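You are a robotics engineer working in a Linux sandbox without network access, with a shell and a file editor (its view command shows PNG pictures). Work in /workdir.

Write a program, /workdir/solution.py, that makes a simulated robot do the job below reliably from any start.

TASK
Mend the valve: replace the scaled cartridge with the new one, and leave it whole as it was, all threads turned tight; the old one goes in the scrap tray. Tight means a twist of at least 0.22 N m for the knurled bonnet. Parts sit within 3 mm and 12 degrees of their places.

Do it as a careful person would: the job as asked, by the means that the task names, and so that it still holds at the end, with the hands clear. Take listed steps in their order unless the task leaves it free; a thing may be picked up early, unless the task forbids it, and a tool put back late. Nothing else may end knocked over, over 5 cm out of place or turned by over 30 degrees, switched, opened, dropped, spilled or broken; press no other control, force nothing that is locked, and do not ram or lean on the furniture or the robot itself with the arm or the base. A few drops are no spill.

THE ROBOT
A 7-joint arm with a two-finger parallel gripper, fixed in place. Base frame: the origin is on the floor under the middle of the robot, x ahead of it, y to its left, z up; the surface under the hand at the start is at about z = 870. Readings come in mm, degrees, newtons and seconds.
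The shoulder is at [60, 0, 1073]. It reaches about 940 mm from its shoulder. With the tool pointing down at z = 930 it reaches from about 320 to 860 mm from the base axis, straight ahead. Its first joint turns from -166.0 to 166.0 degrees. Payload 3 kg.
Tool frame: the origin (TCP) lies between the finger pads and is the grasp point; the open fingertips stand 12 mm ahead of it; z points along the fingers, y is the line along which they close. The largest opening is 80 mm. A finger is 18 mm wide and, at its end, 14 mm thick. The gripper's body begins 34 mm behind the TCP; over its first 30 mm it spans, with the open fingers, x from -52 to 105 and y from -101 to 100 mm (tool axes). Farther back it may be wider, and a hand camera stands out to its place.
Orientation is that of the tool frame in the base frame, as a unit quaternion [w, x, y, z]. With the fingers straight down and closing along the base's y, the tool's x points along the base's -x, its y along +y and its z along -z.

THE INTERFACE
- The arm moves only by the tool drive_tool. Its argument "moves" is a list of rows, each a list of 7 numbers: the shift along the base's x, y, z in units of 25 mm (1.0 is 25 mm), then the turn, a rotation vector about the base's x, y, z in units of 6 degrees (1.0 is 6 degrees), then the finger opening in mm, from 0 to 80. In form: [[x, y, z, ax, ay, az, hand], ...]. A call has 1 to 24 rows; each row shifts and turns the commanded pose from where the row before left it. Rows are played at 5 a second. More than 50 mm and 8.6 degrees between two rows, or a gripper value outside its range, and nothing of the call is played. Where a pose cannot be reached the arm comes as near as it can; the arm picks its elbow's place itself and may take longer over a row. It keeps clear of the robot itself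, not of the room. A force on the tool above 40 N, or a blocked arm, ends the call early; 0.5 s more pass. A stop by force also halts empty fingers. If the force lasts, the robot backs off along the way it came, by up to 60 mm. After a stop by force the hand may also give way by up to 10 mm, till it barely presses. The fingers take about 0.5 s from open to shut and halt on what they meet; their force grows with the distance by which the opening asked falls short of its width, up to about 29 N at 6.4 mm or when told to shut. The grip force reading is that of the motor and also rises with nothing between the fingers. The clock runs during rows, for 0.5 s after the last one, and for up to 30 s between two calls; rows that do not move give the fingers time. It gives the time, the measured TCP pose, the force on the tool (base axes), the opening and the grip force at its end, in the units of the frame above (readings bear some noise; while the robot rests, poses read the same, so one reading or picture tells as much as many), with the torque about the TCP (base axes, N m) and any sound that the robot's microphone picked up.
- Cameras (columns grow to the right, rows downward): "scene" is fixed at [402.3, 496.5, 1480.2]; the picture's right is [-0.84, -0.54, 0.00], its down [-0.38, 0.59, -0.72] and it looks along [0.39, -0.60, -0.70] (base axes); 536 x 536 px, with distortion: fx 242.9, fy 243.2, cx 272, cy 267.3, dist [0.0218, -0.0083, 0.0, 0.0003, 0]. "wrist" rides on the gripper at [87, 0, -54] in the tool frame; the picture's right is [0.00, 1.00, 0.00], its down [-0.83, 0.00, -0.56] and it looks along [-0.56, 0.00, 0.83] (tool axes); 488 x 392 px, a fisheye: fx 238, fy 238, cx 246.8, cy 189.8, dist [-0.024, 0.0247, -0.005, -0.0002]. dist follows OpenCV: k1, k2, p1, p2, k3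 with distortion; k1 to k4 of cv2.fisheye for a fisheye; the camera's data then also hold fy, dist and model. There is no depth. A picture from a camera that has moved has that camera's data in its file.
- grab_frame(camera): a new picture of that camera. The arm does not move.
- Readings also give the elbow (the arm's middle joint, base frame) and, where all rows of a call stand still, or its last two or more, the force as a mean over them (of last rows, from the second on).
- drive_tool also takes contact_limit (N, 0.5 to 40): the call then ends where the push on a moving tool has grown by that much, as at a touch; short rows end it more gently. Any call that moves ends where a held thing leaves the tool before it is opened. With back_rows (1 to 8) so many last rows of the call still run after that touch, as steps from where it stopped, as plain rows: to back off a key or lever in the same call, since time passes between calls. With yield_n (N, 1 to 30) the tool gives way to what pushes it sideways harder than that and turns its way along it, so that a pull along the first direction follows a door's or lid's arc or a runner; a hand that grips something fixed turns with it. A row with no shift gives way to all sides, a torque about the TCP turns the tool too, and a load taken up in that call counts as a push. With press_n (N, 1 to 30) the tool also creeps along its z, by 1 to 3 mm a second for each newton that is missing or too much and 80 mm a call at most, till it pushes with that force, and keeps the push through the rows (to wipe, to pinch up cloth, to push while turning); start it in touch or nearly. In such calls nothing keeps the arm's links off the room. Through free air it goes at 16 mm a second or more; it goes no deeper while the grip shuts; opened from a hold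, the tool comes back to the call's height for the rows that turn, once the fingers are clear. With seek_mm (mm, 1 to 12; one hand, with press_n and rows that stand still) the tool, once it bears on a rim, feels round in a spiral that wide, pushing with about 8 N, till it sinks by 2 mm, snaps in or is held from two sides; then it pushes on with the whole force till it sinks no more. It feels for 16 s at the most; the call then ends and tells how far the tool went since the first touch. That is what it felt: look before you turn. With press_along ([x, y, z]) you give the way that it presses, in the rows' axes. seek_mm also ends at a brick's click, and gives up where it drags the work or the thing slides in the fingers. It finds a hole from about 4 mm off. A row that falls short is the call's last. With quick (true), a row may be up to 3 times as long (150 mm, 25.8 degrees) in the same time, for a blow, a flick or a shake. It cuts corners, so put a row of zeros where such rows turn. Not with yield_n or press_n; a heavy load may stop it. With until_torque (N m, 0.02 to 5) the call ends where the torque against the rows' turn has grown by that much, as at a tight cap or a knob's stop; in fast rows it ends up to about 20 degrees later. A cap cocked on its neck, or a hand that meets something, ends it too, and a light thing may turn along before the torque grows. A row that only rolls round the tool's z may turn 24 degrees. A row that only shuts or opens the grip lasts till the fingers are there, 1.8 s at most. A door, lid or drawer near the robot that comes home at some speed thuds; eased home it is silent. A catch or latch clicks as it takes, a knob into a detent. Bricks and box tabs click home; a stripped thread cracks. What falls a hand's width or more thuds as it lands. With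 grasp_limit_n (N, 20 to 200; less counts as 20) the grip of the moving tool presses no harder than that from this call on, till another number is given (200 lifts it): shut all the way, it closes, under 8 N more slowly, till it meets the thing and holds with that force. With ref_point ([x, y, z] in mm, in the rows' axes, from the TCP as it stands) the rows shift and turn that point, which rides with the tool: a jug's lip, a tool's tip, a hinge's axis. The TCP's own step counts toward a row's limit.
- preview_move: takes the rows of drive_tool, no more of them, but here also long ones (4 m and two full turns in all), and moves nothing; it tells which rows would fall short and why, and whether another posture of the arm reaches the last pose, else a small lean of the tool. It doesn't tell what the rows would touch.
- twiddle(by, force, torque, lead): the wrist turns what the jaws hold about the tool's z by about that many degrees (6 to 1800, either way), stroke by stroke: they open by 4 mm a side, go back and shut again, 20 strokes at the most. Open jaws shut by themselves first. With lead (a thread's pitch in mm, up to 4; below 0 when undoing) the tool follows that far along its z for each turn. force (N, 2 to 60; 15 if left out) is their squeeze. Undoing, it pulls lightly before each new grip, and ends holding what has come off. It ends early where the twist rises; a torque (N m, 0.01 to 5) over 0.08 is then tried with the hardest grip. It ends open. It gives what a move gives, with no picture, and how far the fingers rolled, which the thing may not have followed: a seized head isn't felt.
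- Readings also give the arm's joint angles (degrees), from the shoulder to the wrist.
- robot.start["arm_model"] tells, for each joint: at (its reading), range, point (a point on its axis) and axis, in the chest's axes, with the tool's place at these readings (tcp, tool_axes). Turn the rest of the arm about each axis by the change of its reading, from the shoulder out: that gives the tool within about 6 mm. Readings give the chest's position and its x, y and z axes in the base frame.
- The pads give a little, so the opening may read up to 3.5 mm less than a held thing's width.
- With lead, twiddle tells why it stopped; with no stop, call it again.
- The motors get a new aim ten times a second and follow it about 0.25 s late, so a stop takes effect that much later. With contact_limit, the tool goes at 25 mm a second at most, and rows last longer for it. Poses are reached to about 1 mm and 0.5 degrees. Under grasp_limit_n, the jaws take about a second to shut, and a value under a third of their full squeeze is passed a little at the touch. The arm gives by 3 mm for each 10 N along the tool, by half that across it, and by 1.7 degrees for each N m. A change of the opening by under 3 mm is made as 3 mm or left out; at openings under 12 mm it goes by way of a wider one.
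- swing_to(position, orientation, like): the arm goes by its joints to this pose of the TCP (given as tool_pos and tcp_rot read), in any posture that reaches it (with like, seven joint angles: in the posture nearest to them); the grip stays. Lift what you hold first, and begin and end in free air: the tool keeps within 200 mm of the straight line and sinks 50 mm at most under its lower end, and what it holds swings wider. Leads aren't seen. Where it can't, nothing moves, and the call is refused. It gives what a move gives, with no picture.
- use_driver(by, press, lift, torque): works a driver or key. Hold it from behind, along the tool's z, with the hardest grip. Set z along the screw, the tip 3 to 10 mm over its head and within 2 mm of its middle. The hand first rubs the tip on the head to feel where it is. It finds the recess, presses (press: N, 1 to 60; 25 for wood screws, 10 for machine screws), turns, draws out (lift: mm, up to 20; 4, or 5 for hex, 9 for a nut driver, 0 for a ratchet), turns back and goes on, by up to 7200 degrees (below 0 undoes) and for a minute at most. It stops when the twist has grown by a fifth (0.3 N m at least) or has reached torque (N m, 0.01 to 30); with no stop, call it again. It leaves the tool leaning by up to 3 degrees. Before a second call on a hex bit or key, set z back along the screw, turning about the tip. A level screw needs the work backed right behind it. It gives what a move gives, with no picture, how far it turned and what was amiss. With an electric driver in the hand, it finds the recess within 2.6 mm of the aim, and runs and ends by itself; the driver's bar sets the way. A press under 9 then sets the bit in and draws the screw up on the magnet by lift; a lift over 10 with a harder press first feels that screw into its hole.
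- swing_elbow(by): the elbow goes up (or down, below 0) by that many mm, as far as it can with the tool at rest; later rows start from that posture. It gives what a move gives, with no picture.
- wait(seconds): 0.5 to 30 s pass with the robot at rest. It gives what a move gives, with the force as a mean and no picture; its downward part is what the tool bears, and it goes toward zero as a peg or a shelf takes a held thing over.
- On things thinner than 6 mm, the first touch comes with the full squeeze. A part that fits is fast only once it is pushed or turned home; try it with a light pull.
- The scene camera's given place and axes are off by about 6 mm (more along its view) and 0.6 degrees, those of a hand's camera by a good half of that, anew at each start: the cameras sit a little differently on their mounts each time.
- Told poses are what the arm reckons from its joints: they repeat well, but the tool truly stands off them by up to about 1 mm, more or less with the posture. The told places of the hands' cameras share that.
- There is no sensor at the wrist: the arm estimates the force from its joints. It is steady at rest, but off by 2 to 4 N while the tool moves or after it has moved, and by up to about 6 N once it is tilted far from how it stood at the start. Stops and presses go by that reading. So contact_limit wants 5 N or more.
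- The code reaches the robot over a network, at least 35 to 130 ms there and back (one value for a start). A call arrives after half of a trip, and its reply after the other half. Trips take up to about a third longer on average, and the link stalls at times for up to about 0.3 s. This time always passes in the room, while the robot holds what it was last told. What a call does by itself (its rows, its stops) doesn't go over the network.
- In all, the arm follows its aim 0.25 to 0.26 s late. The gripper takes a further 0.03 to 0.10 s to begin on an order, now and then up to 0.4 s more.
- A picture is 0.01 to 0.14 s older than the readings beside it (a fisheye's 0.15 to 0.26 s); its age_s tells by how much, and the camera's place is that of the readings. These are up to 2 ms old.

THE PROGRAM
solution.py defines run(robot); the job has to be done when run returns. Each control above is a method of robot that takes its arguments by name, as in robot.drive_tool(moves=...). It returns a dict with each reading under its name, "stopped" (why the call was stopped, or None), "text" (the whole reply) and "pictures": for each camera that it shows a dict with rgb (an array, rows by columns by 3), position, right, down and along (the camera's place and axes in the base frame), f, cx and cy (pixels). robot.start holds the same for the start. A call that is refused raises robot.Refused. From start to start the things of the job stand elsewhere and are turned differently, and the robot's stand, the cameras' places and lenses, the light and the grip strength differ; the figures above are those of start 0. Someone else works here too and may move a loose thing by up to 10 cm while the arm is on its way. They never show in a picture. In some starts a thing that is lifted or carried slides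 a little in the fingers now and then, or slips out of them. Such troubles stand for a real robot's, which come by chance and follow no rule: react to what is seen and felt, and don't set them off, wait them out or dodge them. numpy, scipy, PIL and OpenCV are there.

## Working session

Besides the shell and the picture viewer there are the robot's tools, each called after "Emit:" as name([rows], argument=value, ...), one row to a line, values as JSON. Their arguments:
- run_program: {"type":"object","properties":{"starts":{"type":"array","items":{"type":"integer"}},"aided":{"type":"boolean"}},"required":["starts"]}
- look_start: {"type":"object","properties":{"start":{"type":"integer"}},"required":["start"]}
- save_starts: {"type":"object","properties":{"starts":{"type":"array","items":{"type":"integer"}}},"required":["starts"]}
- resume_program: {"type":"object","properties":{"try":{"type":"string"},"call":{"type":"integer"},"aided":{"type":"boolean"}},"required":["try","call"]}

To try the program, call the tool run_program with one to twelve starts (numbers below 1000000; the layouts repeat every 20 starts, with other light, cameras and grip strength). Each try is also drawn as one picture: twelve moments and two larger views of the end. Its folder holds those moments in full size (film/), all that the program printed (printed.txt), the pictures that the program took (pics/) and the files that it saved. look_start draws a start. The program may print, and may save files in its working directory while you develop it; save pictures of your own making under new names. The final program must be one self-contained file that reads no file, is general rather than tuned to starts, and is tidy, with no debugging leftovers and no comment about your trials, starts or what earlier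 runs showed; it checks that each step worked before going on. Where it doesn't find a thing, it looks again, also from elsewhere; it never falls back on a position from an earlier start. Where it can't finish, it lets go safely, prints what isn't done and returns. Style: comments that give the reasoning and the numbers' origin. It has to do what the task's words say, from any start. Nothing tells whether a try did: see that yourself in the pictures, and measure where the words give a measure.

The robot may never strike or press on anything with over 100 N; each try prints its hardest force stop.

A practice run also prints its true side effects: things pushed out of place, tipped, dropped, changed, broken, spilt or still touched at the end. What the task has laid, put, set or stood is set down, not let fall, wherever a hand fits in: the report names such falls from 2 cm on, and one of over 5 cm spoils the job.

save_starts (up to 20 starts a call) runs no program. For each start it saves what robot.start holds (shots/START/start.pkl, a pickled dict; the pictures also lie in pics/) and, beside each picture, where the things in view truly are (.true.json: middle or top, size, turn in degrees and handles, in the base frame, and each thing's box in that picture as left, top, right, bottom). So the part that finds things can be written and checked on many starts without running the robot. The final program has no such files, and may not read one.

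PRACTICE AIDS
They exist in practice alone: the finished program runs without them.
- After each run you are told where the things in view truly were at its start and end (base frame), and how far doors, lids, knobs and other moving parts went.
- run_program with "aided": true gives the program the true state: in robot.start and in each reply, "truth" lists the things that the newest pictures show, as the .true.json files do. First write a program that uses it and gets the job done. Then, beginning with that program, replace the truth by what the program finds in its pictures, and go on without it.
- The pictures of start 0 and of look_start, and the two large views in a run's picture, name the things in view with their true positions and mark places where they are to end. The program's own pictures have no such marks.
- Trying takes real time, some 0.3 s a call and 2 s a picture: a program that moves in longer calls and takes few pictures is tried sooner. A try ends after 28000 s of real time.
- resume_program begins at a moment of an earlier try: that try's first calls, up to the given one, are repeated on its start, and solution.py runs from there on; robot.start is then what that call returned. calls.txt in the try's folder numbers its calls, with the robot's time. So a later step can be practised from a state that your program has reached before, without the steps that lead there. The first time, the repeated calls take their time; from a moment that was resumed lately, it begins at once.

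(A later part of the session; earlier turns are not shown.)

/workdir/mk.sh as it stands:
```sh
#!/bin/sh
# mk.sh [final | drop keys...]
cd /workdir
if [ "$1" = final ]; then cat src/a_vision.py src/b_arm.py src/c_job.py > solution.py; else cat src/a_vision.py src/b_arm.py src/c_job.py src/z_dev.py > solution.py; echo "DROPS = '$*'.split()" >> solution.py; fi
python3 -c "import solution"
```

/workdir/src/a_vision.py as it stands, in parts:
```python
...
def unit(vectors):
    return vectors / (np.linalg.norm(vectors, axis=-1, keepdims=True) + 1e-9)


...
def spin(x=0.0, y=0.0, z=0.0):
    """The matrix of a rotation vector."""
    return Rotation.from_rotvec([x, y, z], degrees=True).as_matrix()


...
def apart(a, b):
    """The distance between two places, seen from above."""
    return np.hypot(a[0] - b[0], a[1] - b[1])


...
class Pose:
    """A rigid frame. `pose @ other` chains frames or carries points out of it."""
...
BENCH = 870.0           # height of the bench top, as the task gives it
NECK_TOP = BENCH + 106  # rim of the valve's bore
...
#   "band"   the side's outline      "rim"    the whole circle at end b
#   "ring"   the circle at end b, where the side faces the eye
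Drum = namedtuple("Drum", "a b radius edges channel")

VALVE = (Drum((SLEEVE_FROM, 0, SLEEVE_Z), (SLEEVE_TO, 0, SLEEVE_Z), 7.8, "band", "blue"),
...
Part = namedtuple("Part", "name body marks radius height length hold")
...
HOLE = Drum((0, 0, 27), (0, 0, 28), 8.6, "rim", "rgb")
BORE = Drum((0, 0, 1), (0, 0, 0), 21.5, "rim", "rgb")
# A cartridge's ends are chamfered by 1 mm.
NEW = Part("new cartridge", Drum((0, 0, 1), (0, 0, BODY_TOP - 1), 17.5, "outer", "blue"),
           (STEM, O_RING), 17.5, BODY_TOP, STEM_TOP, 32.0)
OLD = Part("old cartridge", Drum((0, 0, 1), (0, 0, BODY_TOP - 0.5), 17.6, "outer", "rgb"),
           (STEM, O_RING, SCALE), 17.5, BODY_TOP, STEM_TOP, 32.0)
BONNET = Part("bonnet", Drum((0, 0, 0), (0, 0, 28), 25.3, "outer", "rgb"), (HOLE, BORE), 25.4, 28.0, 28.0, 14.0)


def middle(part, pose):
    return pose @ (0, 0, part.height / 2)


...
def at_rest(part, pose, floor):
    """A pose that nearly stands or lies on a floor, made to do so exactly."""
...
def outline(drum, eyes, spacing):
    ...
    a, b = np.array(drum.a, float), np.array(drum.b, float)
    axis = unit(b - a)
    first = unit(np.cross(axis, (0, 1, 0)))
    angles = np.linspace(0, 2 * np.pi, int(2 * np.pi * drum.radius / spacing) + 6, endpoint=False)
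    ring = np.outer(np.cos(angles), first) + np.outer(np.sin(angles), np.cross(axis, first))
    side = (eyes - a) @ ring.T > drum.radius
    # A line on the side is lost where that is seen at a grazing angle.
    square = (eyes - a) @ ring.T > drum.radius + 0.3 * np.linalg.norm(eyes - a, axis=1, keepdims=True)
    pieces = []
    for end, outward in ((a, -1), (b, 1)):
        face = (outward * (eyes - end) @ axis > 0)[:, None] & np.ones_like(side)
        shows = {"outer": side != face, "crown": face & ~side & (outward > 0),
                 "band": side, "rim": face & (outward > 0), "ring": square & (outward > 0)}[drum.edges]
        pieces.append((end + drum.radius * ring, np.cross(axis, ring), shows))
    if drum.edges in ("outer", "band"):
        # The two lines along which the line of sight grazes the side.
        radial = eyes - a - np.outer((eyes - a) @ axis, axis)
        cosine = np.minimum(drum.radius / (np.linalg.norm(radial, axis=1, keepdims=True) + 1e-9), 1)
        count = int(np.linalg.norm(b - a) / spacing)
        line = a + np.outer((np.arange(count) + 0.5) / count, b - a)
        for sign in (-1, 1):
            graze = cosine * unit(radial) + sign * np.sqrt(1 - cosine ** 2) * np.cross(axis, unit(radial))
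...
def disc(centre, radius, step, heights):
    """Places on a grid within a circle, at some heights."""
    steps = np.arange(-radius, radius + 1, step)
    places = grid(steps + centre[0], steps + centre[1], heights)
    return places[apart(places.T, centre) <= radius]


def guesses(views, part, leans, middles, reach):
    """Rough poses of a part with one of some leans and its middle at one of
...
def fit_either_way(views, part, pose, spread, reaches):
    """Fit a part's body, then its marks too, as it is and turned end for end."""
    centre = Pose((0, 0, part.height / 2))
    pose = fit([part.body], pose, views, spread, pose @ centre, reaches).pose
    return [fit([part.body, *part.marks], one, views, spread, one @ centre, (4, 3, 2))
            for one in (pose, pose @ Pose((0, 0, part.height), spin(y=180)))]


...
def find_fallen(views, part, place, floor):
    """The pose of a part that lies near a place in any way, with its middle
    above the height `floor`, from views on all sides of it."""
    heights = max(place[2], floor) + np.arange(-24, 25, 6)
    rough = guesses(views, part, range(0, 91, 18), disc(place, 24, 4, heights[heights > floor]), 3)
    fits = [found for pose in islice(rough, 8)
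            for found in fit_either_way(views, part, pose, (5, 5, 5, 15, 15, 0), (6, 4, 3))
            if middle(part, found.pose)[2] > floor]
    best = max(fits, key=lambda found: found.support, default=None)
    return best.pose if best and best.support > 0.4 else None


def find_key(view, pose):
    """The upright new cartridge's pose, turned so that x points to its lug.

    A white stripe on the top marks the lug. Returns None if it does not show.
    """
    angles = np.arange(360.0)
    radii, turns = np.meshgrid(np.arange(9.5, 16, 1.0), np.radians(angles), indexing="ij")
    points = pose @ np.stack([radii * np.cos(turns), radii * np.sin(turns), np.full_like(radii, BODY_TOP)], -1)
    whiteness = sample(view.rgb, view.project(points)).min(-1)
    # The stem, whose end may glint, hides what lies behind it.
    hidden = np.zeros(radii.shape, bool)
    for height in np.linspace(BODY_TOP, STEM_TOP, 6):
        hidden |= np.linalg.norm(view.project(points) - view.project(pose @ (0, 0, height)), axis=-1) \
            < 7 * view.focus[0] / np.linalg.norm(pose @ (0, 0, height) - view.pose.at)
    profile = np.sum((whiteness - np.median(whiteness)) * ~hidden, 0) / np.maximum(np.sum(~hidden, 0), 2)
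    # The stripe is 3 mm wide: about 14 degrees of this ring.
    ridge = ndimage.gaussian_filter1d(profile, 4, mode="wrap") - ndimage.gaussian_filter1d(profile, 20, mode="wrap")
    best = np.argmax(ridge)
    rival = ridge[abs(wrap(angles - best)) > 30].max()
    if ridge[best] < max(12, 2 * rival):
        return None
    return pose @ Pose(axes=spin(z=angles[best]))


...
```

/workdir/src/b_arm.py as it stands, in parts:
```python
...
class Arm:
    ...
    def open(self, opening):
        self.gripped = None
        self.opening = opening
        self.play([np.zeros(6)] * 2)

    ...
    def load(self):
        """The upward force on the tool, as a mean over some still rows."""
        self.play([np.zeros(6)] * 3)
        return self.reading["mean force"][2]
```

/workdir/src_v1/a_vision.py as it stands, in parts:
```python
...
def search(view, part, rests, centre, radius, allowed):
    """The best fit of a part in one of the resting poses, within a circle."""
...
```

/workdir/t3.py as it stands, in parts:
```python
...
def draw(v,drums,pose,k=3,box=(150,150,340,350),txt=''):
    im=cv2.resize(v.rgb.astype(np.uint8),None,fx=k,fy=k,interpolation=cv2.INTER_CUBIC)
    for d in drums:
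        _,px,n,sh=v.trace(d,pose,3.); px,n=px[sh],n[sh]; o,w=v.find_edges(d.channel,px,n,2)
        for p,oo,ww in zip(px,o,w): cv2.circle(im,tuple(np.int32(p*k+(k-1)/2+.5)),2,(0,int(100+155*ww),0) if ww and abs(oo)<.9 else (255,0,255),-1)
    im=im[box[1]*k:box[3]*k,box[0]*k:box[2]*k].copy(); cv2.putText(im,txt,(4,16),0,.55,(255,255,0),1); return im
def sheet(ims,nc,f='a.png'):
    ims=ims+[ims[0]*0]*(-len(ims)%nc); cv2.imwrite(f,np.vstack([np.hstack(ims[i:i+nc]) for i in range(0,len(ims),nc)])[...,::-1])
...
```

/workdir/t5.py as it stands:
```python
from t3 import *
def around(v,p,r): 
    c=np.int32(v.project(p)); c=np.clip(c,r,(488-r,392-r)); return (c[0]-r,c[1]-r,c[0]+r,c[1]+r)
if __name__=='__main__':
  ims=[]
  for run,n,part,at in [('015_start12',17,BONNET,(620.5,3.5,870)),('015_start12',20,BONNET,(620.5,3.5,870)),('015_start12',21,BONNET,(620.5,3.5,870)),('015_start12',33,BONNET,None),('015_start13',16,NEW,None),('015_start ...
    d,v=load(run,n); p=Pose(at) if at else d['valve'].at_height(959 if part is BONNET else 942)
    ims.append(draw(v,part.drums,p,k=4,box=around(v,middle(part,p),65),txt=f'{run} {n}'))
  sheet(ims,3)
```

```bash
cd /workdir && sed -n 500,600p runs/030_start104/log.txt | cut -c1-190
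```

```text
>> locate bonnet
#286 t428.3 4r  [651.6, 265.0, 1190.3] h90.3 l0.4 F [-1.8, -2.0, -3.0] Mz 0.09 w 14.1 K[717,138,884]174/180 S[559,408,892]-2/90 N[652,226,972]-89/0 V[654,225,920]-90 
#287 t431.4 13r  [607.4, 89.4, 1220.4] h0.0 l0.1 F [-2.6, -2.7, -2.6] Mz -0.04 w 14.1 K[717,138,884]174/180 S[559,408,892]-2/90 N[652,226,972]-89/0 V[654,225,920]-90 
#288 PIC 73 K[717,138,884]174/180 S[559,408,892]-2/90 N[652,226,972]-89/0 V[654,225,920]-90
#289 t433.8 9r  [607.9, 411.0, 1219.3] h0.1 l0.0 F [0.2, -3.4, -0.9] Mz 0.13 w 14.1 K[717,138,884]174/180 S[559,408,892]-2/90 N[652,226,972]-89/0 V[654,225,920]-90 
#290 PIC 74 K[717,138,884]174/180 S[559,408,892]-2/90 N[652,226,972]-89/0 V[654,225,920]-90
#291 t435.7 6r  [606.7, 220.0, 1219.9] h0.1 l0.1 F [-1.3, 0.4, -1.4] Mz -0.07 w 14.1 K[717,138,884]174/180 S[559,408,892]-2/90 N[652,226,972]-89/0 V[654,225,920]-90 
#292 PIC 75 K[717,138,884]174/180 S[559,408,892]-2/90 N[652,226,972]-89/0 V[654,225,920]-90
LEADS bonnet [[713.0, 141.0, 902.0], [648.0, 221.0, 926.0], [688.0, 226.0, 934.0], [683.0, 161.0, 894.0]] truth [717.0, 138.0, 884.0]
>> examine bonnet [713.0, 141.0, 902.0]
#293 t438.8 11r  [713.3, 140.5, 1107.5] h-70.2 l0.4 F [0.1, -1.7, 0.2] Mz 0.2 w 14.1 K[717,138,884]174/180 S[559,408,892]-2/90 N[652,226,972]-89/0 V[654,225,920]-90 
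#294 t439.7 2r  [713.2, 140.5, 1096.0] h-69.6 l0.4 F [0.0, 0.0, -1.3] Mz 0.06 w 14.1 K[717,138,884]174/180 S[559,408,892]-2/90 N[652,226,972]-89/0 V[654,225,920]-90 
#295 PIC 76 K[717,138,884]174/180 S[559,408,892]-2/90 N[652,226,972]-89/0 V[654,225,920]-90
#296 t443.0 13r  [712.7, 140.8, 1094.4] h14.2 l0.3 F [-1.5, -0.2, -2.0] Mz 0.11 w 14.1 K[717,138,884]174/180 S[559,408,892]-2/90 N[652,226,972]-89/0 V[654,225,920]-90 
#297 PIC 77 K[717,138,884]174/180 S[559,408,892]-2/90 N[652,226,972]-89/0 V[654,225,920]-90
#298 t446.2 13r  [712.6, 140.6, 1094.9] h98.0 l0.2 F [-1.4, 0.4, -1.9] Mz 0.11 w 14.1 K[717,138,884]174/180 S[559,408,892]-2/90 N[652,226,972]-89/0 V[654,225,920]-90 
#299 PIC 78 K[717,138,884]174/180 S[559,408,892]-2/90 N[652,226,972]-89/0 V[654,225,920]-90
#300 t449.4 13r  [713.4, 140.4, 1095.2] h181.9 l0.3 F [0.2, -1.1, -1.3] Mz 0.17 w 14.1 K[717,138,884]174/180 S[559,408,892]-2/90 N[652,226,972]-89/0 V[654,225,920]-90 
#301 PIC 79 K[717,138,884]174/180 S[559,408,892]-2/90 N[652,226,972]-89/0 V[654,225,920]-90
<< examine <[714.5, 138.0, 870.0] yaw -165.3 lean 0.0> 
<< locate <[714.5, 138.0, 870.0] yaw -165.3 lean 0.0> 
<< stand_up <[714.5, 138.0, 870.0] yaw 0.0 lean 0.0> 
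>> handiest bonnet .
<< handiest Grasp<[714.5, 138.0, 893.0] yaw -75.0 lean 170.0> h 105 
>> pick bonnet <[714.5, 138.0, 870.0] yaw 0.0 lean 0.0> Grasp<[714.5, 138.0, 893.0] yaw -75.0 lean 170.0> h 105
#303 t463.5 2r  [713.3, 140.4, 1095.2] h181.8 l0.3 F [0.1, -1.0, -1.3] Mz 0.19 w 67.3 K[717,138,884]174/180 S[559,408,892]-2/90 N[652,226,972]-89/0 V[654,225,920]-90 
#304 t466.5 12r  [713.9, 138.3, 1059.7] h105.3 l10.0 F [-0.8, -1.7, -1.4] Mz 0.05 w 67.3 K[717,138,884]174/180 S[559,408,892]-2/90 N[652,226,972]-89/0 V[654,225,920]-90 
#305 t467.8 4r  [714.6, 138.4, 947.5] h104.8 l10.1 F [-1.7, -1.7, 0.0] Mz 0.13 w 67.3 K[717,138,884]174/180 S[559,408,892]-2/90 N[652,226,972]-89/0 V[654,225,920]-90 
#306 PIC 80 K[717,138,884]174/180 S[559,408,892]-2/90 N[652,226,972]-89/0 V[654,225,920]-90
     fit pick Fit(<[715.9, 138.6, 870.2] yaw 0.0 lean 0.0> sup 0.47)
>> close_on bonnet <[714.5, 138.0, 870.0] yaw 0.0 lean 0.0> Grasp<[714.5, 138.0, 893.0] yaw -75.0 lean 170.0> h 105
#307 t469.1 3r  [714.5, 137.6, 916.2] h104.8 l10.1 F [-0.8, -1.8, -1.3] Mz 0.02 w 67.3 K[717,138,884]174/180 S[559,408,892]-2/90 N[652,226,972]-89/0 V[654,225,920]-90 
#308 t469.8 1r  [714.5, 137.5, 916.2] h104.8 l10.1 F [-0.6, -1.6, -1.1] Mz 0.02 w 67.3 K[717,138,884]174/180 S[559,408,892]-2/90 N[652,226,972]-89/0 V[654,225,920]-90 
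#309 t471.6 6r conta [714.3, 138.6, 893.1] h104.9 l10.1 F [-0.1, 0.3, -0.8] Mz 0.17 w 67.3 K[717,138,884]174/180 S[559,408,892]-2/90 N[652,226,972]-89/0 V[654,225,920]-90 
#310 t472.7 2r  [714.6, 138.2, 893.4] h105.0 l10.1 F [-0.4, -0.3, -1.9] Mz 0.01 w 50.3 K[715,138,884]174/180 S[559,408,892]-2/90 N[652,226,972]-89/0 V[654,225,920]-90 
<< close_on None grip <[4.3, 0.0, 23.0] yaw -75.2 lean 169.9>[-0.176 -0.    -0.984] part <[714.6, 138.1, 870.0] yaw -0.0 lean 0.0>
#311 t473.7 2r  [714.5, 138.2, 900.5] h105.0 l10.1 F [-1.4, -0.2, -3.0] Mz 0.03 w 50.3 K[715,138,891]174/180 S[559,408,892]-2/90 N[652,226,972]-89/0 V[654,225,920]-90 
#312 PIC 81 K[715,138,891]174/180 S[559,408,892]-2/90 N[652,226,972]-89/0 V[654,225,920]-90
>> check_grip .
     fit check_grip Fit(<[714.1, 138.7, 877.7] yaw -0.0 lean 0.6> sup 0.53)
<< check_grip None grip <[3.4, 0.3, 22.6] yaw -75.2 lean 169.3>[-0.186  0.    -0.983] part <[714.1, 138.7, 877.7] yaw -0.0 lean 0.6>
<< pick None 
>> bring_over_valve 164.98
#313 t475.0 4r  [714.1, 137.4, 970.2] h104.9 l10.0 F [-1.9, 1.0, -1.4] Mz -0.11 w 0.0 K[715,138,891]174/180 S[559,408,892]-2/90 N[652,226,972]-89/0 V[654,225,920]-90 stopped in row 4: the he
!! bring_over_valve the part slipped out of the fingers
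!! put_on_bonnet the part slipped out of the fingers
>> recover
#314 t476.2 2r  [714.0, 137.9, 970.0] h105.0 l10.1 F [-1.5, 0.8, -1.0] Mz 0.1 w 14.1 K[715,138,891]174/180 S[559,408,892]-2/90 N[652,226,972]-89/0 V[654,225,920]-90 
#315 t477.8 5r  [714.0, 137.4, 1060.2] h104.9 l10.1 F [1.2, -0.1, -1.5] Mz 0.24 w 14.1 K[715,138,891]174/180 S[559,408,892]-2/90 N[652,226,972]-89/0 V[654,225,920]-90 
#316 t479.1 4r  [714.0, 137.3, 1060.0] h105.0 l0.2 F [-1.2, -1.7, -0.9] Mz 0.02 w 14.1 K[715,138,891]174/180 S[559,408,892]-2/90 N[652,226,972]-89/0 V[654,225,920]-90 
<< recover None 
>> put_on_bonnet
>> look_at_valve
#317 t480.7 5r  [652.3, 265.5, 1060.5] h90.5 l0.4 F [-2.2, 0.2, -1.9] Mz 0.09 w 14.1 K[715,138,891]174/180 S[559,408,892]-2/90 N[652,226,972]-89/0 V[654,225,920]-90 
#318 PIC 82 K[715,138,891]174/180 S[559,408,892]-2/90 N[652,226,972]-89/0 V[654,225,920]-90
<< look_at_valve . valve <[652.4, 226.2, 870.0] yaw -179.4 lean 0.0>
<< height_on_valve bonnet None
>> stand_up bonnet
>> locate bonnet
#319 t482.2 4r  [652.6, 266.0, 1189.8] h90.5 l0.4 F [-2.0, -2.0, 1.3] Mz 0.05 w 14.1 K[715,138,891]174/180 S[559,408,892]-2/90 N[652,226,972]-89/0 V[654,225,920]-90 
#320 t485.4 13r  [608.9, 88.8, 1219.8] h-0.1 l0.3 F [0.5, 0.2, -1.6] Mz 0.06 w 14.1 K[715,138,891]174/180 S[559,408,892]-2/90 N[652,226,972]-89/0 V[654,225,920]-90 
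#321 PIC 83 K[715,138,891]174/180 S[559,408,892]-2/90 N[652,226,972]-89/0 V[654,225,920]-90
#322 t487.8 9r  [606.5, 411.8, 1219.2] h-0.0 l0.3 F [-0.3, -0.4, -0.4] Mz -0.11 w 14.1 K[715,138,891]174/180 S[559,408,892]-2/90 N[652,226,972]-89/0 V[654,225,920]-90 
#323 PIC 84 K[715,138,891]174/180 S[559,408,892]-2/90 N[652,226,972]-89/0 V[654,225,920]-90
#324 t489.7 6r  [607.5, 219.5, 1220.7] h0.1 l0.5 F [-0.9, -0.6, -1.2] Mz -0.15 w 14.1 K[715,138,891]174/180 S[559,408,892]-2/90 N[652,226,972]-89/0 V[654,225,920]-90 
#325 PIC 85 K[715,138,891]174/180 S[559,408,892]-2/90 N[652,226,972]-89/0 V[654,225,920]-90
LEADS bonnet [[707.0, 141.0, 902.0], [642.0, 221.0, 934.0], [687.0, 226.0, 926.0], [597.0, 226.0, 910.0], [677.0, 156.0, 894.0], [642.0, 261.0, 926.0]] truth [715.0, 138.0, 891.0]
>> examine bonnet [707.0, 141.0, 902.0]
#326 t492.7 11r  [707.6, 142.2, 1106.8] h-69.6 l0.4 F [-1.3, -1.1, -1.6] Mz 0.01 w 14.1 K[715,138,891]174/180 S[559,408,892]-2/90 N[652,226,972]-89/0 V[654,225,920]-90 
#327 t493.7 2r  [707.4, 140.8, 1095.4] h-69.6 l0.3 F [-1.2, -1.5, -0.4] Mz -0.08 w 14.1 K[715,138,891]174/180 S[559,408,892]-2/90 N[652,226,972]-89/0 V[654,225,920]-90 
#328 PIC 86 K[715,138,891]174/180 S[559,408,892]-2/90 N[652,226,972]-89/0 V[654,225,920]-90
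#329 t496.9 13r  [707.8, 140.3, 1096.1] h13.8 l0.2 F [-1.2, -2.3, -0.9] Mz 0.01 w 14.1 K[715,138,891]174/180 S[559,408,892]-2/90 N[652,226,972]-89/0 V[654,225,920]-90 
#330 PIC 87 K[715,138,891]174/180 S[559,408,892]-2/90 N[652,226,972]-89/0 V[654,225,920]-90
#331 t500.2 13r  [708.1, 140.9, 1094.5] h98.6 l0.2 F [-0.2, -1.5, -2.0] Mz 0.06 w 14.1 K[715,138,891]174/180 S[559,408,892]-2/90 N[652,226,972]-89/0 V[654,225,920]-90 
#332 PIC 88 K[715,138,891]174/180 S[559,408,892]-2/90 N[652,226,972]-89/0 V[654,225,920]-90
#333 t503.4 13r  [706.5, 141.4, 1094.8] h182.2 l0.2 F [-1.5, -2.2, -1.2] Mz 0.0 w 14.1 K[715,138,891]174/180 S[559,408,892]-2/90 N[652,226,972]-89/0 V[654,225,920]-90 
#334 PIC 89 K[715,138,891]174/180 S[559,408,892]-2/90 N[652,226,972]-89/0 V[654,225,920]-90
<< examine <[707.4, 139.8, 870.0] yaw -166.1 lean 0.0> 
<< locate <[707.4, 139.8, 870.0] yaw -166.1 lean 0.0> 
<< stand_up <[707.4, 139.8, 870.0] yaw 0.0 lean 0.0> 
>> handiest bonnet .
<< handiest Grasp<[707.4, 139.8, 893.0] yaw -75.0 lean 170.0> h 105 
>> pick bonnet <[707.4, 139.8, 870.0] yaw 0.0 lean 0.0> Grasp<[707.4, 139.8, 893.0] yaw -75.0 lean 170.0> h 105
#336 t518.1 2r  [706.5, 141.4, 1094.8] h182.1 l0.2 F [-1.4, -2.3, -1.1] Mz 0.0 w 67.0 K[715,138,891]174/180 S[559,408,892]-2/90 N[652,226,972]-89/0 V[654,225,920]-90 
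#337 t521.0 12r  [707.8, 140.5, 1059.3] h105.0 l10.2 F [-1.8, -0.4, 0.5] Mz 0.04 w 67.0 K[715,138,891]174/180 S[559,408,892]-2/90 N[652,226,972]-89/0 V[654,225,920]-90 
#338 t522.4 4r  [707.4, 140.1, 948.5] h105.1 l9.9 F [-0.6, -1.2, 0.4] Mz 0.07 w 67.0 K[715,138,891]174/180 S[559,408,892]-2/90 N[652,226,972]-89/0 V[654,225,920]-90 
#339 PIC 90 K[715,138,891]174/180 S[559,408,892]-2/90 N[652,226,972]-89/0 V[654,225,920]-90
     fit pick Fit(<[708.6, 139.6, 870.4] yaw 0.0 lean 0.0> sup 0.57)
>> close_on bonnet <[707.4, 139.8, 870.0] yaw 0.0 lean 0.0> Grasp<[707.4, 139.8, 893.0] yaw -75.0 lean 170.0> h 105
#340 t523.6 3r  [707.6, 140.0, 916.2] h105.1 l10.0 F [-0.5, -1.6, -0.7] Mz 0.08 w 67.0 K[715,138,891]174/180 S[559,408,892]-2/90 N[652,226,972]-89/0 V[654,225,920]-90 
#341 t524.4 1r  [707.6, 139.9, 916.3] h105.1 l9.9 F [-0.5, -1.5, -1.1] Mz 0.09 w 67.0 K[715,138,891]174/180 S[559,408,892]-2/90 N[652,226,972]-89/0 V[654,225,920]-90 
#342 t526.1 6r conta [707.5, 140.0, 892.7] h105.1 l10.0 F [-0.8, -1.3, -0.9] Mz 0.18 w 67.0 K[715,138,891]174/180 S[559,408,892]-2/90 N[652,226,972]-89/0 V[654,225,920]-90 
#343 t527.3 2r  [707.4, 140.0, 892.9] h105.1 l9.9 F [-1.2, -1.5, -0.8] Mz 0.1 w 50.3 K[708,139,884]175/180 S[559,408,892]-2/90 N[652,226,972]-89/0 V[654,225,920]-90 
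<< close_on None grip <[4.1, -0.0, 22.5] yaw -75.1 lean 170.1>[-0.172  0.    -0.985] part <[707.3, 139.8, 870.0] yaw -0.0 lean 0.2>
#344 t528.3 2r  [707.2, 139.9, 900.5] h105.1 l10.0 F [-1.9, -1.3, -0.4] Mz -0.08 w 50.3 K[708,139,891]175/180 S[559,408,892]-2/90 N[652,226,972]-89/0 V[654,225,920]-90 
#345 PIC 91 K[708,139,892]175/180 S[559,408,892]-2/90 N[652,226,972]-89/0 V[654,225,920]-90
>> check_grip .
     fit check_grip Fit(<[707.0, 139.8, 878.4] yaw -0.0 lean 0.4> sup 0.55)
<< check_grip None grip <[3.9, 0.1, 21.8] yaw -75.1 lean 169.6>[-0.18  -0.001 -0.984] part <[707.0, 139.8, 878.4] yaw -0.0 lean 0.4>
<< pick None 
>> bring_over_valve 164.90
```

```bash
cd /workdir && cat > t31.py <<'E'
from t5 import *
ims=[]
for run,ns,at,lean in [('030_start104',range(76,80),(714.5,138,870),0),('030_start104',range(104,108),(739.6,62.3,898),180)]:
    for n in ns:
        d,v=load(run,n); p=Pose(at,spin(y=lean))
        b=around(v,middle(BONNET,p),45)
        ims.append(draw(v,[],p,k=4,box=b,txt=f'{run} {n}'))
import re
L=open('runs/030_start104/log.txt').read().split('\n')
ns=[int(re.search(r'PIC (\d+)',l).group(1)) for l in L[117:128] if 'PIC' in l]
for n in ns:
    d,v=load('030_start104',n); p=Pose((696.3,89.3,870)); ims.append(draw(v,[],p,k=4,box=around(v,middle(BONNET,p),45),txt=f'up {n}'))
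sheet(ims,4)
E
python3 t31.py
```

```text
(no output)
```

View /workdir/a.png

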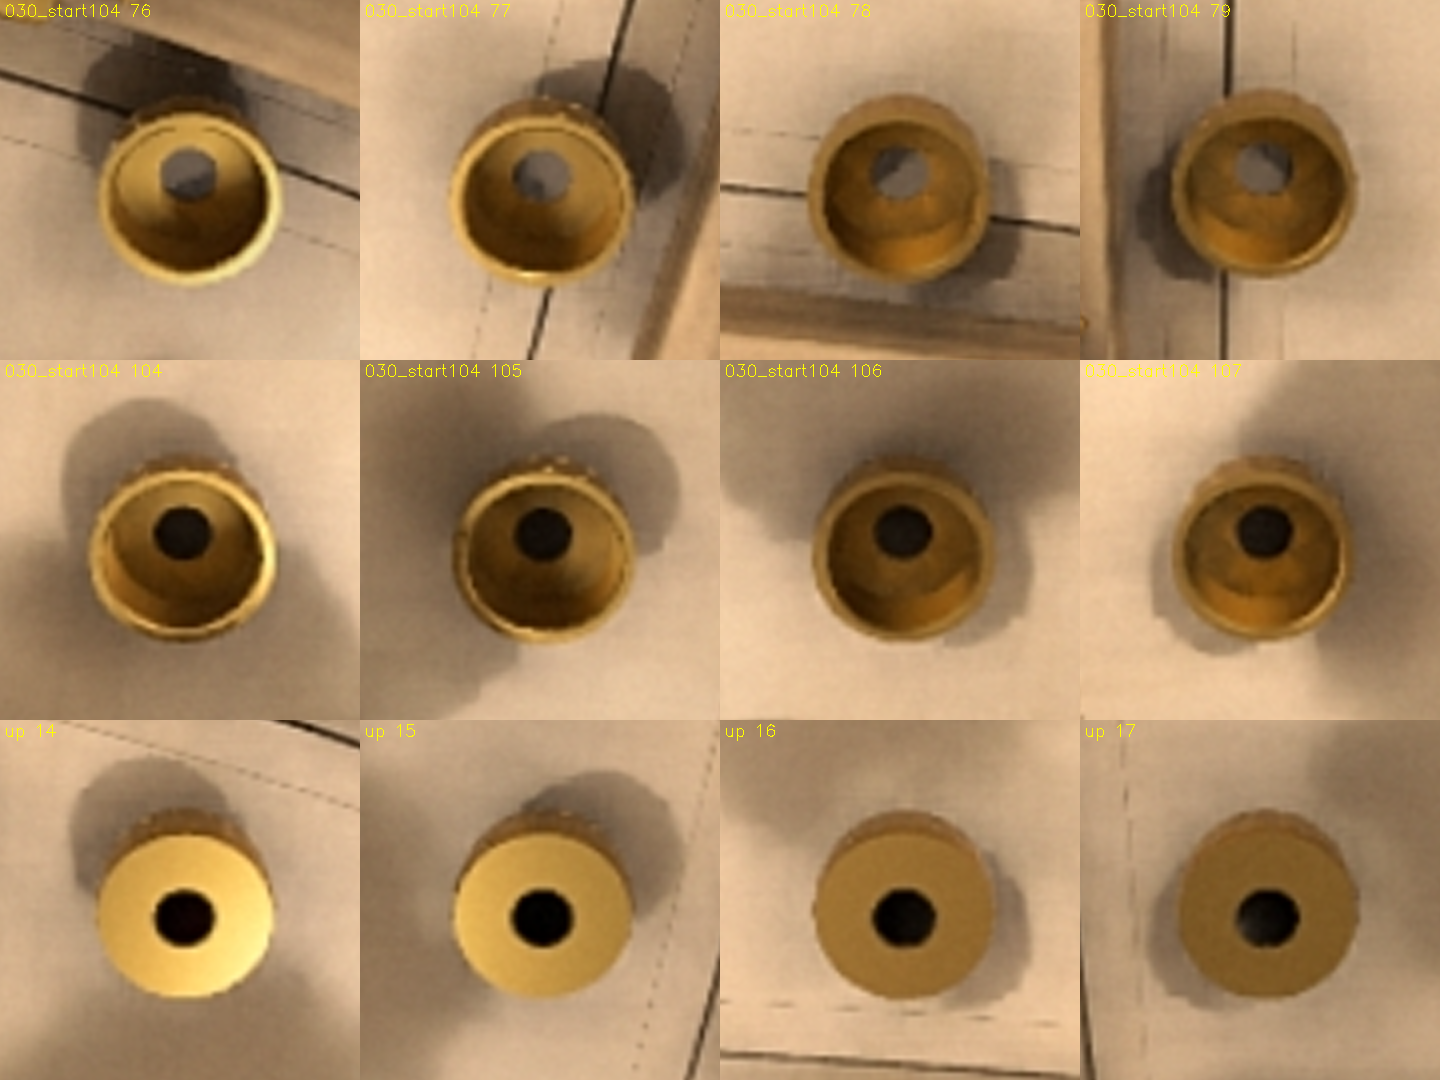

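```bash
cd /workdir && cat > t32.py <<'E'
from t5 import *
def show(run,ns,place,part=BONNET):
    views=[load(run,n)[1] for n in ns]; floor=BENCH+8; place=np.array(place,float)
    heights = max(place[2], floor) + np.arange(-24, 25, 6)
    rough = guesses(views, part, range(0, 91, 18), disc(place, 24, 4, heights[heights > floor]), 3)
    for pose in islice(rough,8):
        fs=fit_either_way(views, part, pose, (5, 5, 5, 15, 15, 0), (6, 4, 3))
        print(np.round(middle(part,pose)),round(pose.lean),'->',[(np.round(middle(part,f.pose),1).tolist(),round(f.pose.lean),round(f.support,2)) for f in fs])
show('030_start104',range(76,80),(713,141,902))
show('030_start104',range(104,108),(743,61,886))
show('030_start104',range(14,18),(693,96,886))
E
python3 t32.py
```

```text
[717. 137. 884.] 18 -> [([714.5, 137.9, 881.9], 11, np.float32(0.52)), ([715.9, 137.9, 886.2], 178, np.float32(0.62))]
[713. 137. 884.] 18 -> [([714.4, 138.0, 882.1], 11, np.float32(0.53)), ([714.8, 138.6, 882.5], 171, np.float32(0.47))]
[717. 137. 884.] 18 -> [([714.5, 137.9, 881.8], 10, np.float32(0.52)), ([714.8, 138.4, 882.3], 172, np.float32(0.5))]
[717. 137. 884.] 54 -> [([715.9, 138.8, 884.6], 58, np.float32(0.39)), ([716.1, 138.3, 885.7], 123, np.float32(0.39))]
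[717. 137. 890.] 54 -> [([716.0, 138.0, 885.7], 57, np.float32(0.43)), ([716.2, 137.9, 885.2], 125, np.float32(0.45))]
[713. 137. 884.] 54 -> [([714.0, 135.2, 884.1], 57, np.float32(0.43)), ([714.4, 136.1, 885.2], 126, np.float32(0.39))]
[713. 137. 884.] 36 -> [([714.8, 137.6, 883.3], 16, np.float32(0.52)), ([714.7, 138.2, 883.7], 167, np.float32(0.48))]
[717. 137. 890.] 36 -> [([716.3, 139.8, 884.9], 37, np.float32(0.51)), ([716.2, 139.1, 885.1], 150, np.float32(0.52))]
[739.  61. 880.] 18 -> [([738.2, 63.0, 881.2], 9, np.float32(0.46)), ([739.9, 62.2, 885.1], 176, np.float32(0.67))]
[739.  61. 880.] 18 -> [([738.4, 62.9, 882.0], 11, np.float32(0.5)), ([739.6, 62.2, 885.2], 178, np.float32(0.65))]
[739.  61. 880.] 36 -> [([740.3, 61.5, 886.6], 6, np.float32(0.56)), ([739.9, 62.1, 885.3], 176, np.float32(0.68))]
[739.  61. 886.] 36 -> [([740.2, 61.7, 886.6], 4, np.float32(0.58)), ([740.0, 62.1, 885.3], 175, np.float32(0.65))]
[739.  61. 886.] 36 -> [([739.1, 61.2, 886.5], 64, np.float32(0.42)), ([739.4, 61.4, 885.9], 115, np.float32(0.45))]
[739.  61. 892.] 18 -> [([738.2, 62.8, 881.6], 10, np.float32(0.45)), ([737.8, 63.8, 880.1], 175, np.float32(0.55))]
[739.  61. 892.] 36 -> [([741.0, 62.4, 887.9], 60, np.float32(0.4)), ([741.2, 63.0, 887.5], 122, np.float32(0.45))]
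[739.  61. 880.] 36 -> [([738.4, 63.9, 883.1], 36, np.float32(0.47)), ([737.4, 64.1, 887.3], 158, np.float32(0.52))]
[697.  88. 886.] 0 -> [([696.4, 89.3, 884.0], 1, np.float32(0.8)), ([696.4, 89.2, 883.5], 179, np.float32(0.48))]
[697.  92. 886.] 36 -> [([697.5, 88.9, 886.8], 35, np.float32(0.36)), ([696.9, 90.3, 890.2], 146, np.float32(0.39))]
[697.  88. 886.] 36 -> [([696.3, 89.4, 883.8], 0, np.float32(0.8)), ([694.8, 89.9, 887.2], 163, np.float32(0.36))]
[697.  88. 886.] 36 -> [([696.5, 89.2, 883.9], 2, np.float32(0.81)), ([697.9, 90.1, 887.5], 161, np.float32(0.34))]
[697.  88. 886.] 36 -> [([696.4, 89.3, 883.9], 1, np.float32(0.82)), ([696.2, 89.4, 883.6], 179, np.float32(0.43))]
[697.  88. 886.] 36 -> [([696.4, 89.3, 883.9], 1, np.float32(0.81)), ([696.4, 89.2, 883.4], 179, np.float32(0.48))]
[697.  88. 886.] 36 -> [([696.3, 89.5, 883.8], 1, np.float32(0.77)), ([696.1, 89.3, 892.1], 154, np.float32(0.38))]
[697.  88. 886.] 36 -> [([696.1, 89.4, 884.0], 1, np.float32(0.71)), ([696.7, 89.2, 890.8], 152, np.float32(0.41))]
```

```bash
cd /workdir && cat >> t32.py <<'E'
print()
def again(run,ns,at,part=BONNET):
    views=[load(run,n)[1] for n in ns]
    for sp,re in (((3,3,1,2,2,0),(4,3,2)),((3,3,0,0,0,0),(4,3,2))):
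      fs=fit_either_way(views, part, Pose(at), sp, re)
      print([(np.round(middle(part,f.pose),1).tolist(),round(f.pose.lean),round(f.support,2)) for f in fs])
again('030_start104',range(76,80),(714.5,138,870))
again('030_start104',range(86,90),(707.4,139.8,870))
again('030_start104',range(104,108),(738.2,63,870))
again('030_start104',range(14,18),(696.3,89.3,870))
E
sed -i 's/^show(/#show(/' t32.py; python3 t32.py; grep -l "<< examine <" runs/*/log.txt | wc -l; ls t2*.py t1*.py; cat t22.py 2>/dev/null | head -40
```

```text
[([714.6, 137.8, 881.7], 7, np.float32(0.54)), ([715.7, 138.1, 884.6], 176, np.float32(0.53))]
[([715.8, 138.3, 884.0], 0, np.float32(0.52)), ([715.9, 137.8, 884.0], 180, np.float32(0.58))]
[([707.3, 139.8, 881.7], 6, np.float32(0.54)), ([707.3, 140.0, 882.0], 173, np.float32(0.5))]
[([708.8, 140.2, 884.0], 0, np.float32(0.52)), ([709.2, 139.6, 884.0], 180, np.float32(0.6))]
[([738.0, 63.3, 880.7], 5, np.float32(0.44)), ([739.7, 62.3, 884.3], 177, np.float32(0.68))]
[([739.2, 62.1, 884.0], 0, np.float32(0.5)), ([739.7, 62.3, 884.0], 180, np.float32(0.67))]
[([696.4, 89.3, 883.9], 1, np.float32(0.82)), ([696.4, 89.2, 883.5], 179, np.float32(0.49))]
[([696.4, 89.3, 884.0], 0, np.float32(0.8)), ([696.4, 89.2, 884.0], 180, np.float32(0.48))]
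41
t1.py
t10.py
t11.py
t12.py
t13.py
t14.py
t15.py
t16.py
t17.py
t18.py
t19.py
t2.py
t20.py
t21.py
t22.py
t23.py
t24.py
t25.py
t26.py
t27.py
t28.py
t29.py
from t5 import *
ims=[]
for run,n in (('024_start9',20),('024_start9',21),('024_start9',22),('025_start13',17),('025_start13',18),('025_start13',19)):
    d,v=load(run,n); V=d['valve']
    if run[2]=='5':
        d,v=load(run,n-12); v=View(d['pic'],Pose(*load(run,20)[0]['mount'])); V=load(run,20)[0]['valve']
    im=cv2.resize(v.rgb.astype(np.uint8),None,fx=2,fy=2,interpolation=cv2.INTER_CUBIC)
    for z,col in ((0,(0,255,0)),(25,(0,0,255)),(36,(255,0,255))):
        for a,b in (((-120,-45),(120,-45)),((-120,45),(120,45)),((-120,-45),(-120,45)),((120,-45),(120,45))):
            for p in v.project(V@np.linspace((*a,z),(*b,z),25)): cv2.circle(im,tuple(np.int32(p*2+1)),1,col,-1)
    c=np.int32(v.project(V@(0,0,40))*2); im=cv2.copyMakeBorder(im,300,300,300,300,0); ims.append(im[c[1]+50:c[1]+550,c[0]+50:c[0]+550])
sheet(ims,3)
```

```bash
cd /workdir && cp -r src src_v4 && python3 - <<'E'
p='src/a_vision.py'; s=open(p).read()
s=s.replace('''#   "ring"   the circle at end b, where the side faces the eye
''','''#   "ring"   the circle at end b, where the side faces the eye
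#   "sunk"   the circle at end b, deep in a cup: only from within 27 degrees
''')
s=s.replace('''BORE = Drum((0, 0, 1), (0, 0, 0), 21.5, "rim", "rgb")
''','''BORE = Drum((0, 0, 1), (0, 0, 0), 21.5, "rim", "rgb")
INNER_HOLE = Drum((0, 0, 27), (0, 0, 26), 8.6, "sunk", "rgb")
''')
s=s.replace('''BONNET = Part("bonnet", Drum((0, 0, 0), (0, 0, 28), 25.3, "outer", "rgb"), (HOLE, BORE), 25.4, 28.0, 28.0, 14.0)''',
'''BONNET = Part("bonnet", Drum((0, 0, 0), (0, 0, 28), 25.3, "outer", "rgb"),
              (HOLE, BORE, INNER_HOLE), 25.4, 28.0, 28.0, 14.0)''')
s=s.replace('''    pieces = []
    for end, outward in ((a, -1), (b, 1)):
        face = (outward * (eyes - end) @ axis > 0)[:, None] & np.ones_like(side)
        shows = {"outer": side != face, "crown": face & ~side & (outward > 0),
                 "band": side, "rim": face & (outward > 0), "ring": square & (outward > 0)}[drum.edges]
''','''    steep = (unit(eyes - b) @ axis > np.cos(np.radians(27)))[:, None]
    pieces = []
    for end, outward in ((a, -1), (b, 1)):
        face = (outward * (eyes - end) @ axis > 0)[:, None] & np.ones_like(side)
        top = face & (outward > 0)
        shows = {"outer": side != face, "crown": top & ~side, "band": side, "rim": top,
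                 "ring": square & (outward > 0), "sunk": top & steep}[drum.edges]
''')
open(p,'w').write(s)
E
./mk.sh && sed -i 's/^#show(/show(/' t32.py && python3 t32.py
```

```text
[717. 137. 884.] 18 -> [([714.5, 137.9, 881.9], 11, np.float32(0.52)), ([715.9, 137.8, 886.1], 179, np.float32(0.64))]
[713. 137. 884.] 18 -> [([714.4, 138.0, 882.1], 11, np.float32(0.53)), ([714.6, 138.6, 883.4], 171, np.float32(0.51))]
[717. 137. 884.] 18 -> [([714.5, 137.9, 881.8], 10, np.float32(0.52)), ([715.5, 137.9, 884.7], 176, np.float32(0.51))]
[717. 137. 884.] 54 -> [([715.9, 138.8, 884.6], 58, np.float32(0.39)), ([716.1, 138.3, 885.7], 123, np.float32(0.39))]
[717. 137. 890.] 54 -> [([716.0, 138.0, 885.7], 57, np.float32(0.43)), ([716.2, 137.9, 885.2], 125, np.float32(0.45))]
[713. 137. 884.] 54 -> [([714.0, 135.2, 884.1], 57, np.float32(0.43)), ([714.4, 136.1, 885.2], 126, np.float32(0.39))]
[713. 137. 884.] 36 -> [([714.8, 137.6, 883.3], 16, np.float32(0.52)), ([714.5, 138.5, 883.5], 170, np.float32(0.51))]
[717. 137. 890.] 36 -> [([716.3, 139.8, 884.9], 37, np.float32(0.51)), ([716.2, 139.1, 885.2], 150, np.float32(0.51))]
[739.  61. 880.] 18 -> [([738.2, 63.0, 881.2], 9, np.float32(0.46)), ([739.8, 62.3, 885.2], 178, np.float32(0.73))]
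[739.  61. 880.] 18 -> [([738.4, 62.9, 882.0], 11, np.float32(0.5)), ([739.7, 62.3, 885.4], 178, np.float32(0.7))]
[739.  61. 880.] 36 -> [([740.3, 61.5, 886.6], 6, np.float32(0.56)), ([739.7, 62.2, 885.4], 178, np.float32(0.69))]
[739.  61. 886.] 36 -> [([740.2, 61.7, 886.6], 4, np.float32(0.58)), ([739.7, 62.2, 885.4], 178, np.float32(0.71))]
[739.  61. 886.] 36 -> [([739.1, 61.2, 886.5], 64, np.float32(0.42)), ([739.4, 61.4, 885.9], 115, np.float32(0.45))]
[739.  61. 892.] 18 -> [([738.2, 62.8, 881.6], 10, np.float32(0.45)), ([739.7, 62.2, 885.3], 178, np.float32(0.7))]
[739.  61. 892.] 36 -> [([741.0, 62.4, 887.9], 60, np.float32(0.4)), ([741.2, 63.0, 887.5], 122, np.float32(0.45))]
[739.  61. 880.] 36 -> [([738.4, 63.9, 883.1], 36, np.float32(0.47)), ([737.1, 64.2, 886.7], 157, np.float32(0.47))]
[697.  88. 886.] 0 -> [([696.4, 89.3, 884.0], 1, np.float32(0.8)), ([696.4, 89.2, 883.5], 179, np.float32(0.4))]
[697.  92. 886.] 36 -> [([697.5, 88.9, 886.8], 35, np.float32(0.36)), ([696.9, 90.2, 890.9], 147, np.float32(0.41))]
[697.  88. 886.] 36 -> [([696.3, 89.4, 883.8], 0, np.float32(0.8)), ([694.8, 89.8, 887.6], 164, np.float32(0.33))]
[697.  88. 886.] 36 -> [([696.5, 89.2, 883.9], 2, np.float32(0.81)), ([696.7, 88.7, 891.6], 153, np.float32(0.37))]
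[697.  88. 886.] 36 -> [([696.4, 89.3, 883.9], 1, np.float32(0.82)), ([695.8, 88.7, 884.3], 170, np.float32(0.34))]
[697.  88. 886.] 36 -> [([696.4, 89.3, 883.9], 1, np.float32(0.81)), ([696.4, 89.2, 883.4], 179, np.float32(0.41))]
[697.  88. 886.] 36 -> [([696.3, 89.5, 883.8], 1, np.float32(0.77)), ([696.2, 89.4, 892.1], 155, np.float32(0.4))]
[697.  88. 886.] 36 -> [([696.1, 89.4, 884.0], 1, np.float32(0.71)), ([696.5, 89.0, 891.0], 152, np.float32(0.42))]

[([714.6, 137.8, 881.7], 7, np.float32(0.54)), ([715.7, 137.9, 884.8], 177, np.float32(0.61))]
[([715.8, 138.3, 884.0], 0, np.float32(0.52)), ([715.9, 137.8, 884.0], 180, np.float32(0.62))]
[([707.3, 139.8, 881.7], 6, np.float32(0.54)), ([707.4, 140.3, 882.6], 173, np.float32(0.52))]
[([708.8, 140.2, 884.0], 0, np.float32(0.52)), ([709.2, 139.6, 884.0], 180, np.float32(0.62))]
[([738.0, 63.3, 880.7], 5, np.float32(0.44)), ([739.7, 62.2, 884.9], 178, np.float32(0.71))]
[([739.2, 62.1, 884.0], 0, np.float32(0.5)), ([739.7, 62.1, 884.0], 180, np.float32(0.71))]
[([696.4, 89.3, 883.9], 1, np.float32(0.82)), ([696.4, 89.2, 883.5], 179, np.float32(0.43))]
[([696.4, 89.3, 884.0], 0, np.float32(0.8)), ([696.4, 89.2, 884.0], 180, np.float32(0.42))]
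```

```bash
cd /workdir && python3 - <<'E'
p='src/a_vision.py'; s=open(p).read()
old=s[s.index('    fits = [found for pose in islice(rough, 8)'):s.index('def find_key')]
new='''    fits = [found for pose in islice(rough, 8)
            for found in fit_either_way(views, part, pose, (5, 5, 5, 15, 15, 0), (6, 4, 3))]
    fits = sorted((found for found in fits if middle(part, found.pose)[2] > floor), key=lambda found: -found.support)
    if not fits or fits[0].support < 0.4:
        return None
    # Edges inside the bonnet make it seem to lean, which blurs the difference
    # between its two ends: so the best fit is also tried set level.
    level = fit_either_way(views, part, at_rest(part, fits[0].pose, BENCH), (3, 3, 0, 0, 0, 0), (4, 3, 2))
    return max([fits[0], *level], key=lambda found: found.support).pose


'''
s=s.replace(old,new); open(p,'w').write(s)
E
./mk.sh && cat > t33.py <<'E'
from t5 import *
import re,os
N={'bonnet':('knurled bonnet',BONNET),'old cartridge':('scaled cartridge',OLD),'new cartridge':('new cartridge',NEW)}
logs=sorted(glob.glob('runs/02[2-9]*/log.txt')+glob.glob('runs/03*/log.txt'))
k,m=int(sys.argv[1]),int(sys.argv[2]); c=0
for f in logs:
    run=f.split('/')[1]; L=open(f).read().split('\n')
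    for i,l in enumerate(L):
        g=re.match(r'>> examine (.*) \[(.*)\]',l)
        if not g: continue
        ns=[];res=None
        for l2 in L[i+1:i+80]:
            if 'PIC' in l2: ns.append(int(re.search(r'PIC (\d+)',l2).group(1)))
            if l2.startswith('<< examine') or l2.startswith('!! examine'): res=l2; break
        if len(ns)!=4: continue
        c+=1
        if c%m!=k: continue
        name,part=N[g.group(1)]; place=np.array(eval(g.group(2)))
        D=[load(run,n) for n in ns]; t=D[-1][0]['truth'].get(name)
        if not t: continue
        V=D[0][0]['valve']
        p=find_fallen([v for _,v in D],part,place,NECK_TOP if apart(place,V.at)<40 else BENCH+8)
        p=p and at_rest(part,p,BENCH)
        near=apart(place,t['centre'])<35
        if p is None: out='None'; ok=not near
        else:
            cen=p@(0,0,part.length/2); e=np.linalg.norm(cen-t['centre']); ok=e<7 and abs(p.lean-t['tilt'])<12; out=f'e {e:.1f} lean {p.lean:.0f}'
        print('ok ' if ok else 'BAD',run,ns[0],part.name,'truth',t['centre'],t['tilt'],'near' if near else 'far',out,'| was',res[11:70],flush=True)
E
(timeout 560 python3 t33.py 0 2 > o0.txt 2>&1 & timeout 560 python3 t33.py 1 2 > o1.txt 2>&1; wait); cat o0.txt o1.txt | cut -c1-3 | sort | uniq -c; grep -hv '^ok' o0.txt o1.txt; grep -h " 180 " o0.txt o1.txt
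```

```text
     10 BAD
    117 ok 
BAD 022_start16 21 old cartridge truth [554.0, 175.0, 972.0] 0 near None | was None 
BAD 022_start16 40 old cartridge truth [554.0, 175.0, 972.0] 0 near None | was None 
BAD 022_start5 13 bonnet truth [604.0, 225.0, 1027.0] 0 near None | was None 
BAD 022_start5 32 new cartridge truth [531.0, 319.0, 900.0] 0 near None | was None 
BAD 025_start2 23 old cartridge truth [645.0, 450.0, 886.0] 90 near e 24.2 lean 134 | was <[647.6, 446.2, 920.0] yaw 134.7 lean 151.8> 
BAD 025_start2 111 old cartridge truth [616.0, 415.0, 897.0] 93 near e 12.5 lean 33 | was <[625.7, 429.5, 883.7] yaw -134.4 lean 33.5> 
BAD 022_start4 35 new cartridge truth [657.0, 226.0, 972.0] 0 near None | was None 
BAD 022_start5 21 old cartridge truth [603.0, 225.0, 972.0] 0 near e 0.7 lean 151 | was <[616.9, 219.2, 938.5] yaw 150.3 lean 24.1> 
BAD 025_start2 104 old cartridge truth [616.0, 415.0, 897.0] 93 near e 12.5 lean 36 | was <[625.6, 431.1, 885.0] yaw -120.0 lean 36.0> 
BAD 025_start6 20 old cartridge truth [592.0, 468.0, 895.0] 81 near e 7.6 lean 90 | was <[622.4, 465.5, 894.0] yaw 177.2 lean 85.5> 
```

```bash
cd /workdir && tail -n 2 o0.txt o1.txt; sed -i "s#^logs=.*#logs=sorted(sum((glob.glob(f'runs/{a}*/log.txt') for a in sys.argv[3:]),[]))#" t33.py; (timeout 560 python3 t33.py 0 2 029 030 > o0.txt 2>&1 & timeout 560 python3 t33.py 1 2 029 030 > o1.txt 2>&1; wait); cat o0.txt o1.txt | cut -c1-3 | sort | uniq -c; grep -hv '^ok' o0.txt o1.txt; grep -h " 180 " o0.txt o1.txt
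```

```text
==> o0.txt <==
ok  029_start114 28 old cartridge truth [465.0, 421.0, 893.0] 90 near e 5.6 lean 90 | was <[494.1, 414.3, 891.5] yaw 166.3 lean 90.0> 
ok  030_start101 14 bonnet truth [674.0, 73.0, 884.0] 0 near e 0.5 lean 0 | was <[674.1, 72.5, 870.0] yaw 109.4 lean 0.0> 

==> o1.txt <==
ok  029_start107 28 old cartridge truth [495.0, 405.0, 891.0] 90 near e 4.2 lean 90 | was <[465.0, 403.0, 891.5] yaw -0.4 lean 90.0> 
ok  029_start114 20 old cartridge truth [515.0, 332.0, 889.0] 90 near e 1.6 lean 90 | was <[514.0, 301.1, 887.5] yaw 88.1 lean 90.0> 
      5 BAD
     50 ok 
BAD 030_start111 72 bonnet truth [554.0, -118.0, 896.0] 90 near None | was None 
BAD 030_start104 86 bonnet truth [715.0, 138.0, 891.0] 180 near e 9.3 lean 180 | was <[707.4, 139.8, 870.0] yaw -166.1 lean 0.0> 
BAD 030_start111 88 bonnet truth [554.0, -118.0, 896.0] 90 near None | was None 
BAD 030_start111 108 bonnet truth [547.0, -108.0, 895.0] 90 near e 13.0 lean 90 | was None 
BAD 030_start117 14 bonnet truth [539.0, -5.0, 892.0] 155 near e 8.3 lean 0 | was <[539.6, -5.6, 870.0] yaw 137.9 lean 0.0> 
ok  030_start104 76 bonnet truth [717.0, 138.0, 884.0] 180 near e 1.1 lean 180 | was <[714.5, 138.0, 870.0] yaw -165.3 lean 0.0> 
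ok  030_start104 104 bonnet truth [741.0, 62.0, 884.0] 180 near e 1.2 lean 180 | was <[739.6, 62.3, 898.0] yaw 110.2 lean 180.0> 
BAD 030_start104 86 bonnet truth [715.0, 138.0, 891.0] 180 near e 9.3 lean 180 | was <[707.4, 139.8, 870.0] yaw -166.1 lean 0.0> 
ok  030_start104 114 bonnet truth [740.0, 61.0, 884.0] 180 near e 0.8 lean 180 | was <[739.7, 61.4, 898.0] yaw 109.8 lean 180.0> 
```

```bash
cd /workdir && cat > t31.py <<'E'
from t5 import *
ims=[]
for run,ns,at in [('030_start117',range(14,18),(539.6,-5.6,870)),('030_start111',range(72,76),(554,-118,880))]:
    for n in ns:
        d,v=load(run,n); p=Pose(at)
        ims.append(draw(v,[],p,k=2,box=around(v,middle(BONNET,p),80),txt=f'{run} {n}'))
sheet(ims,4)
E
python3 t31.py
```

```text
(no output)
```

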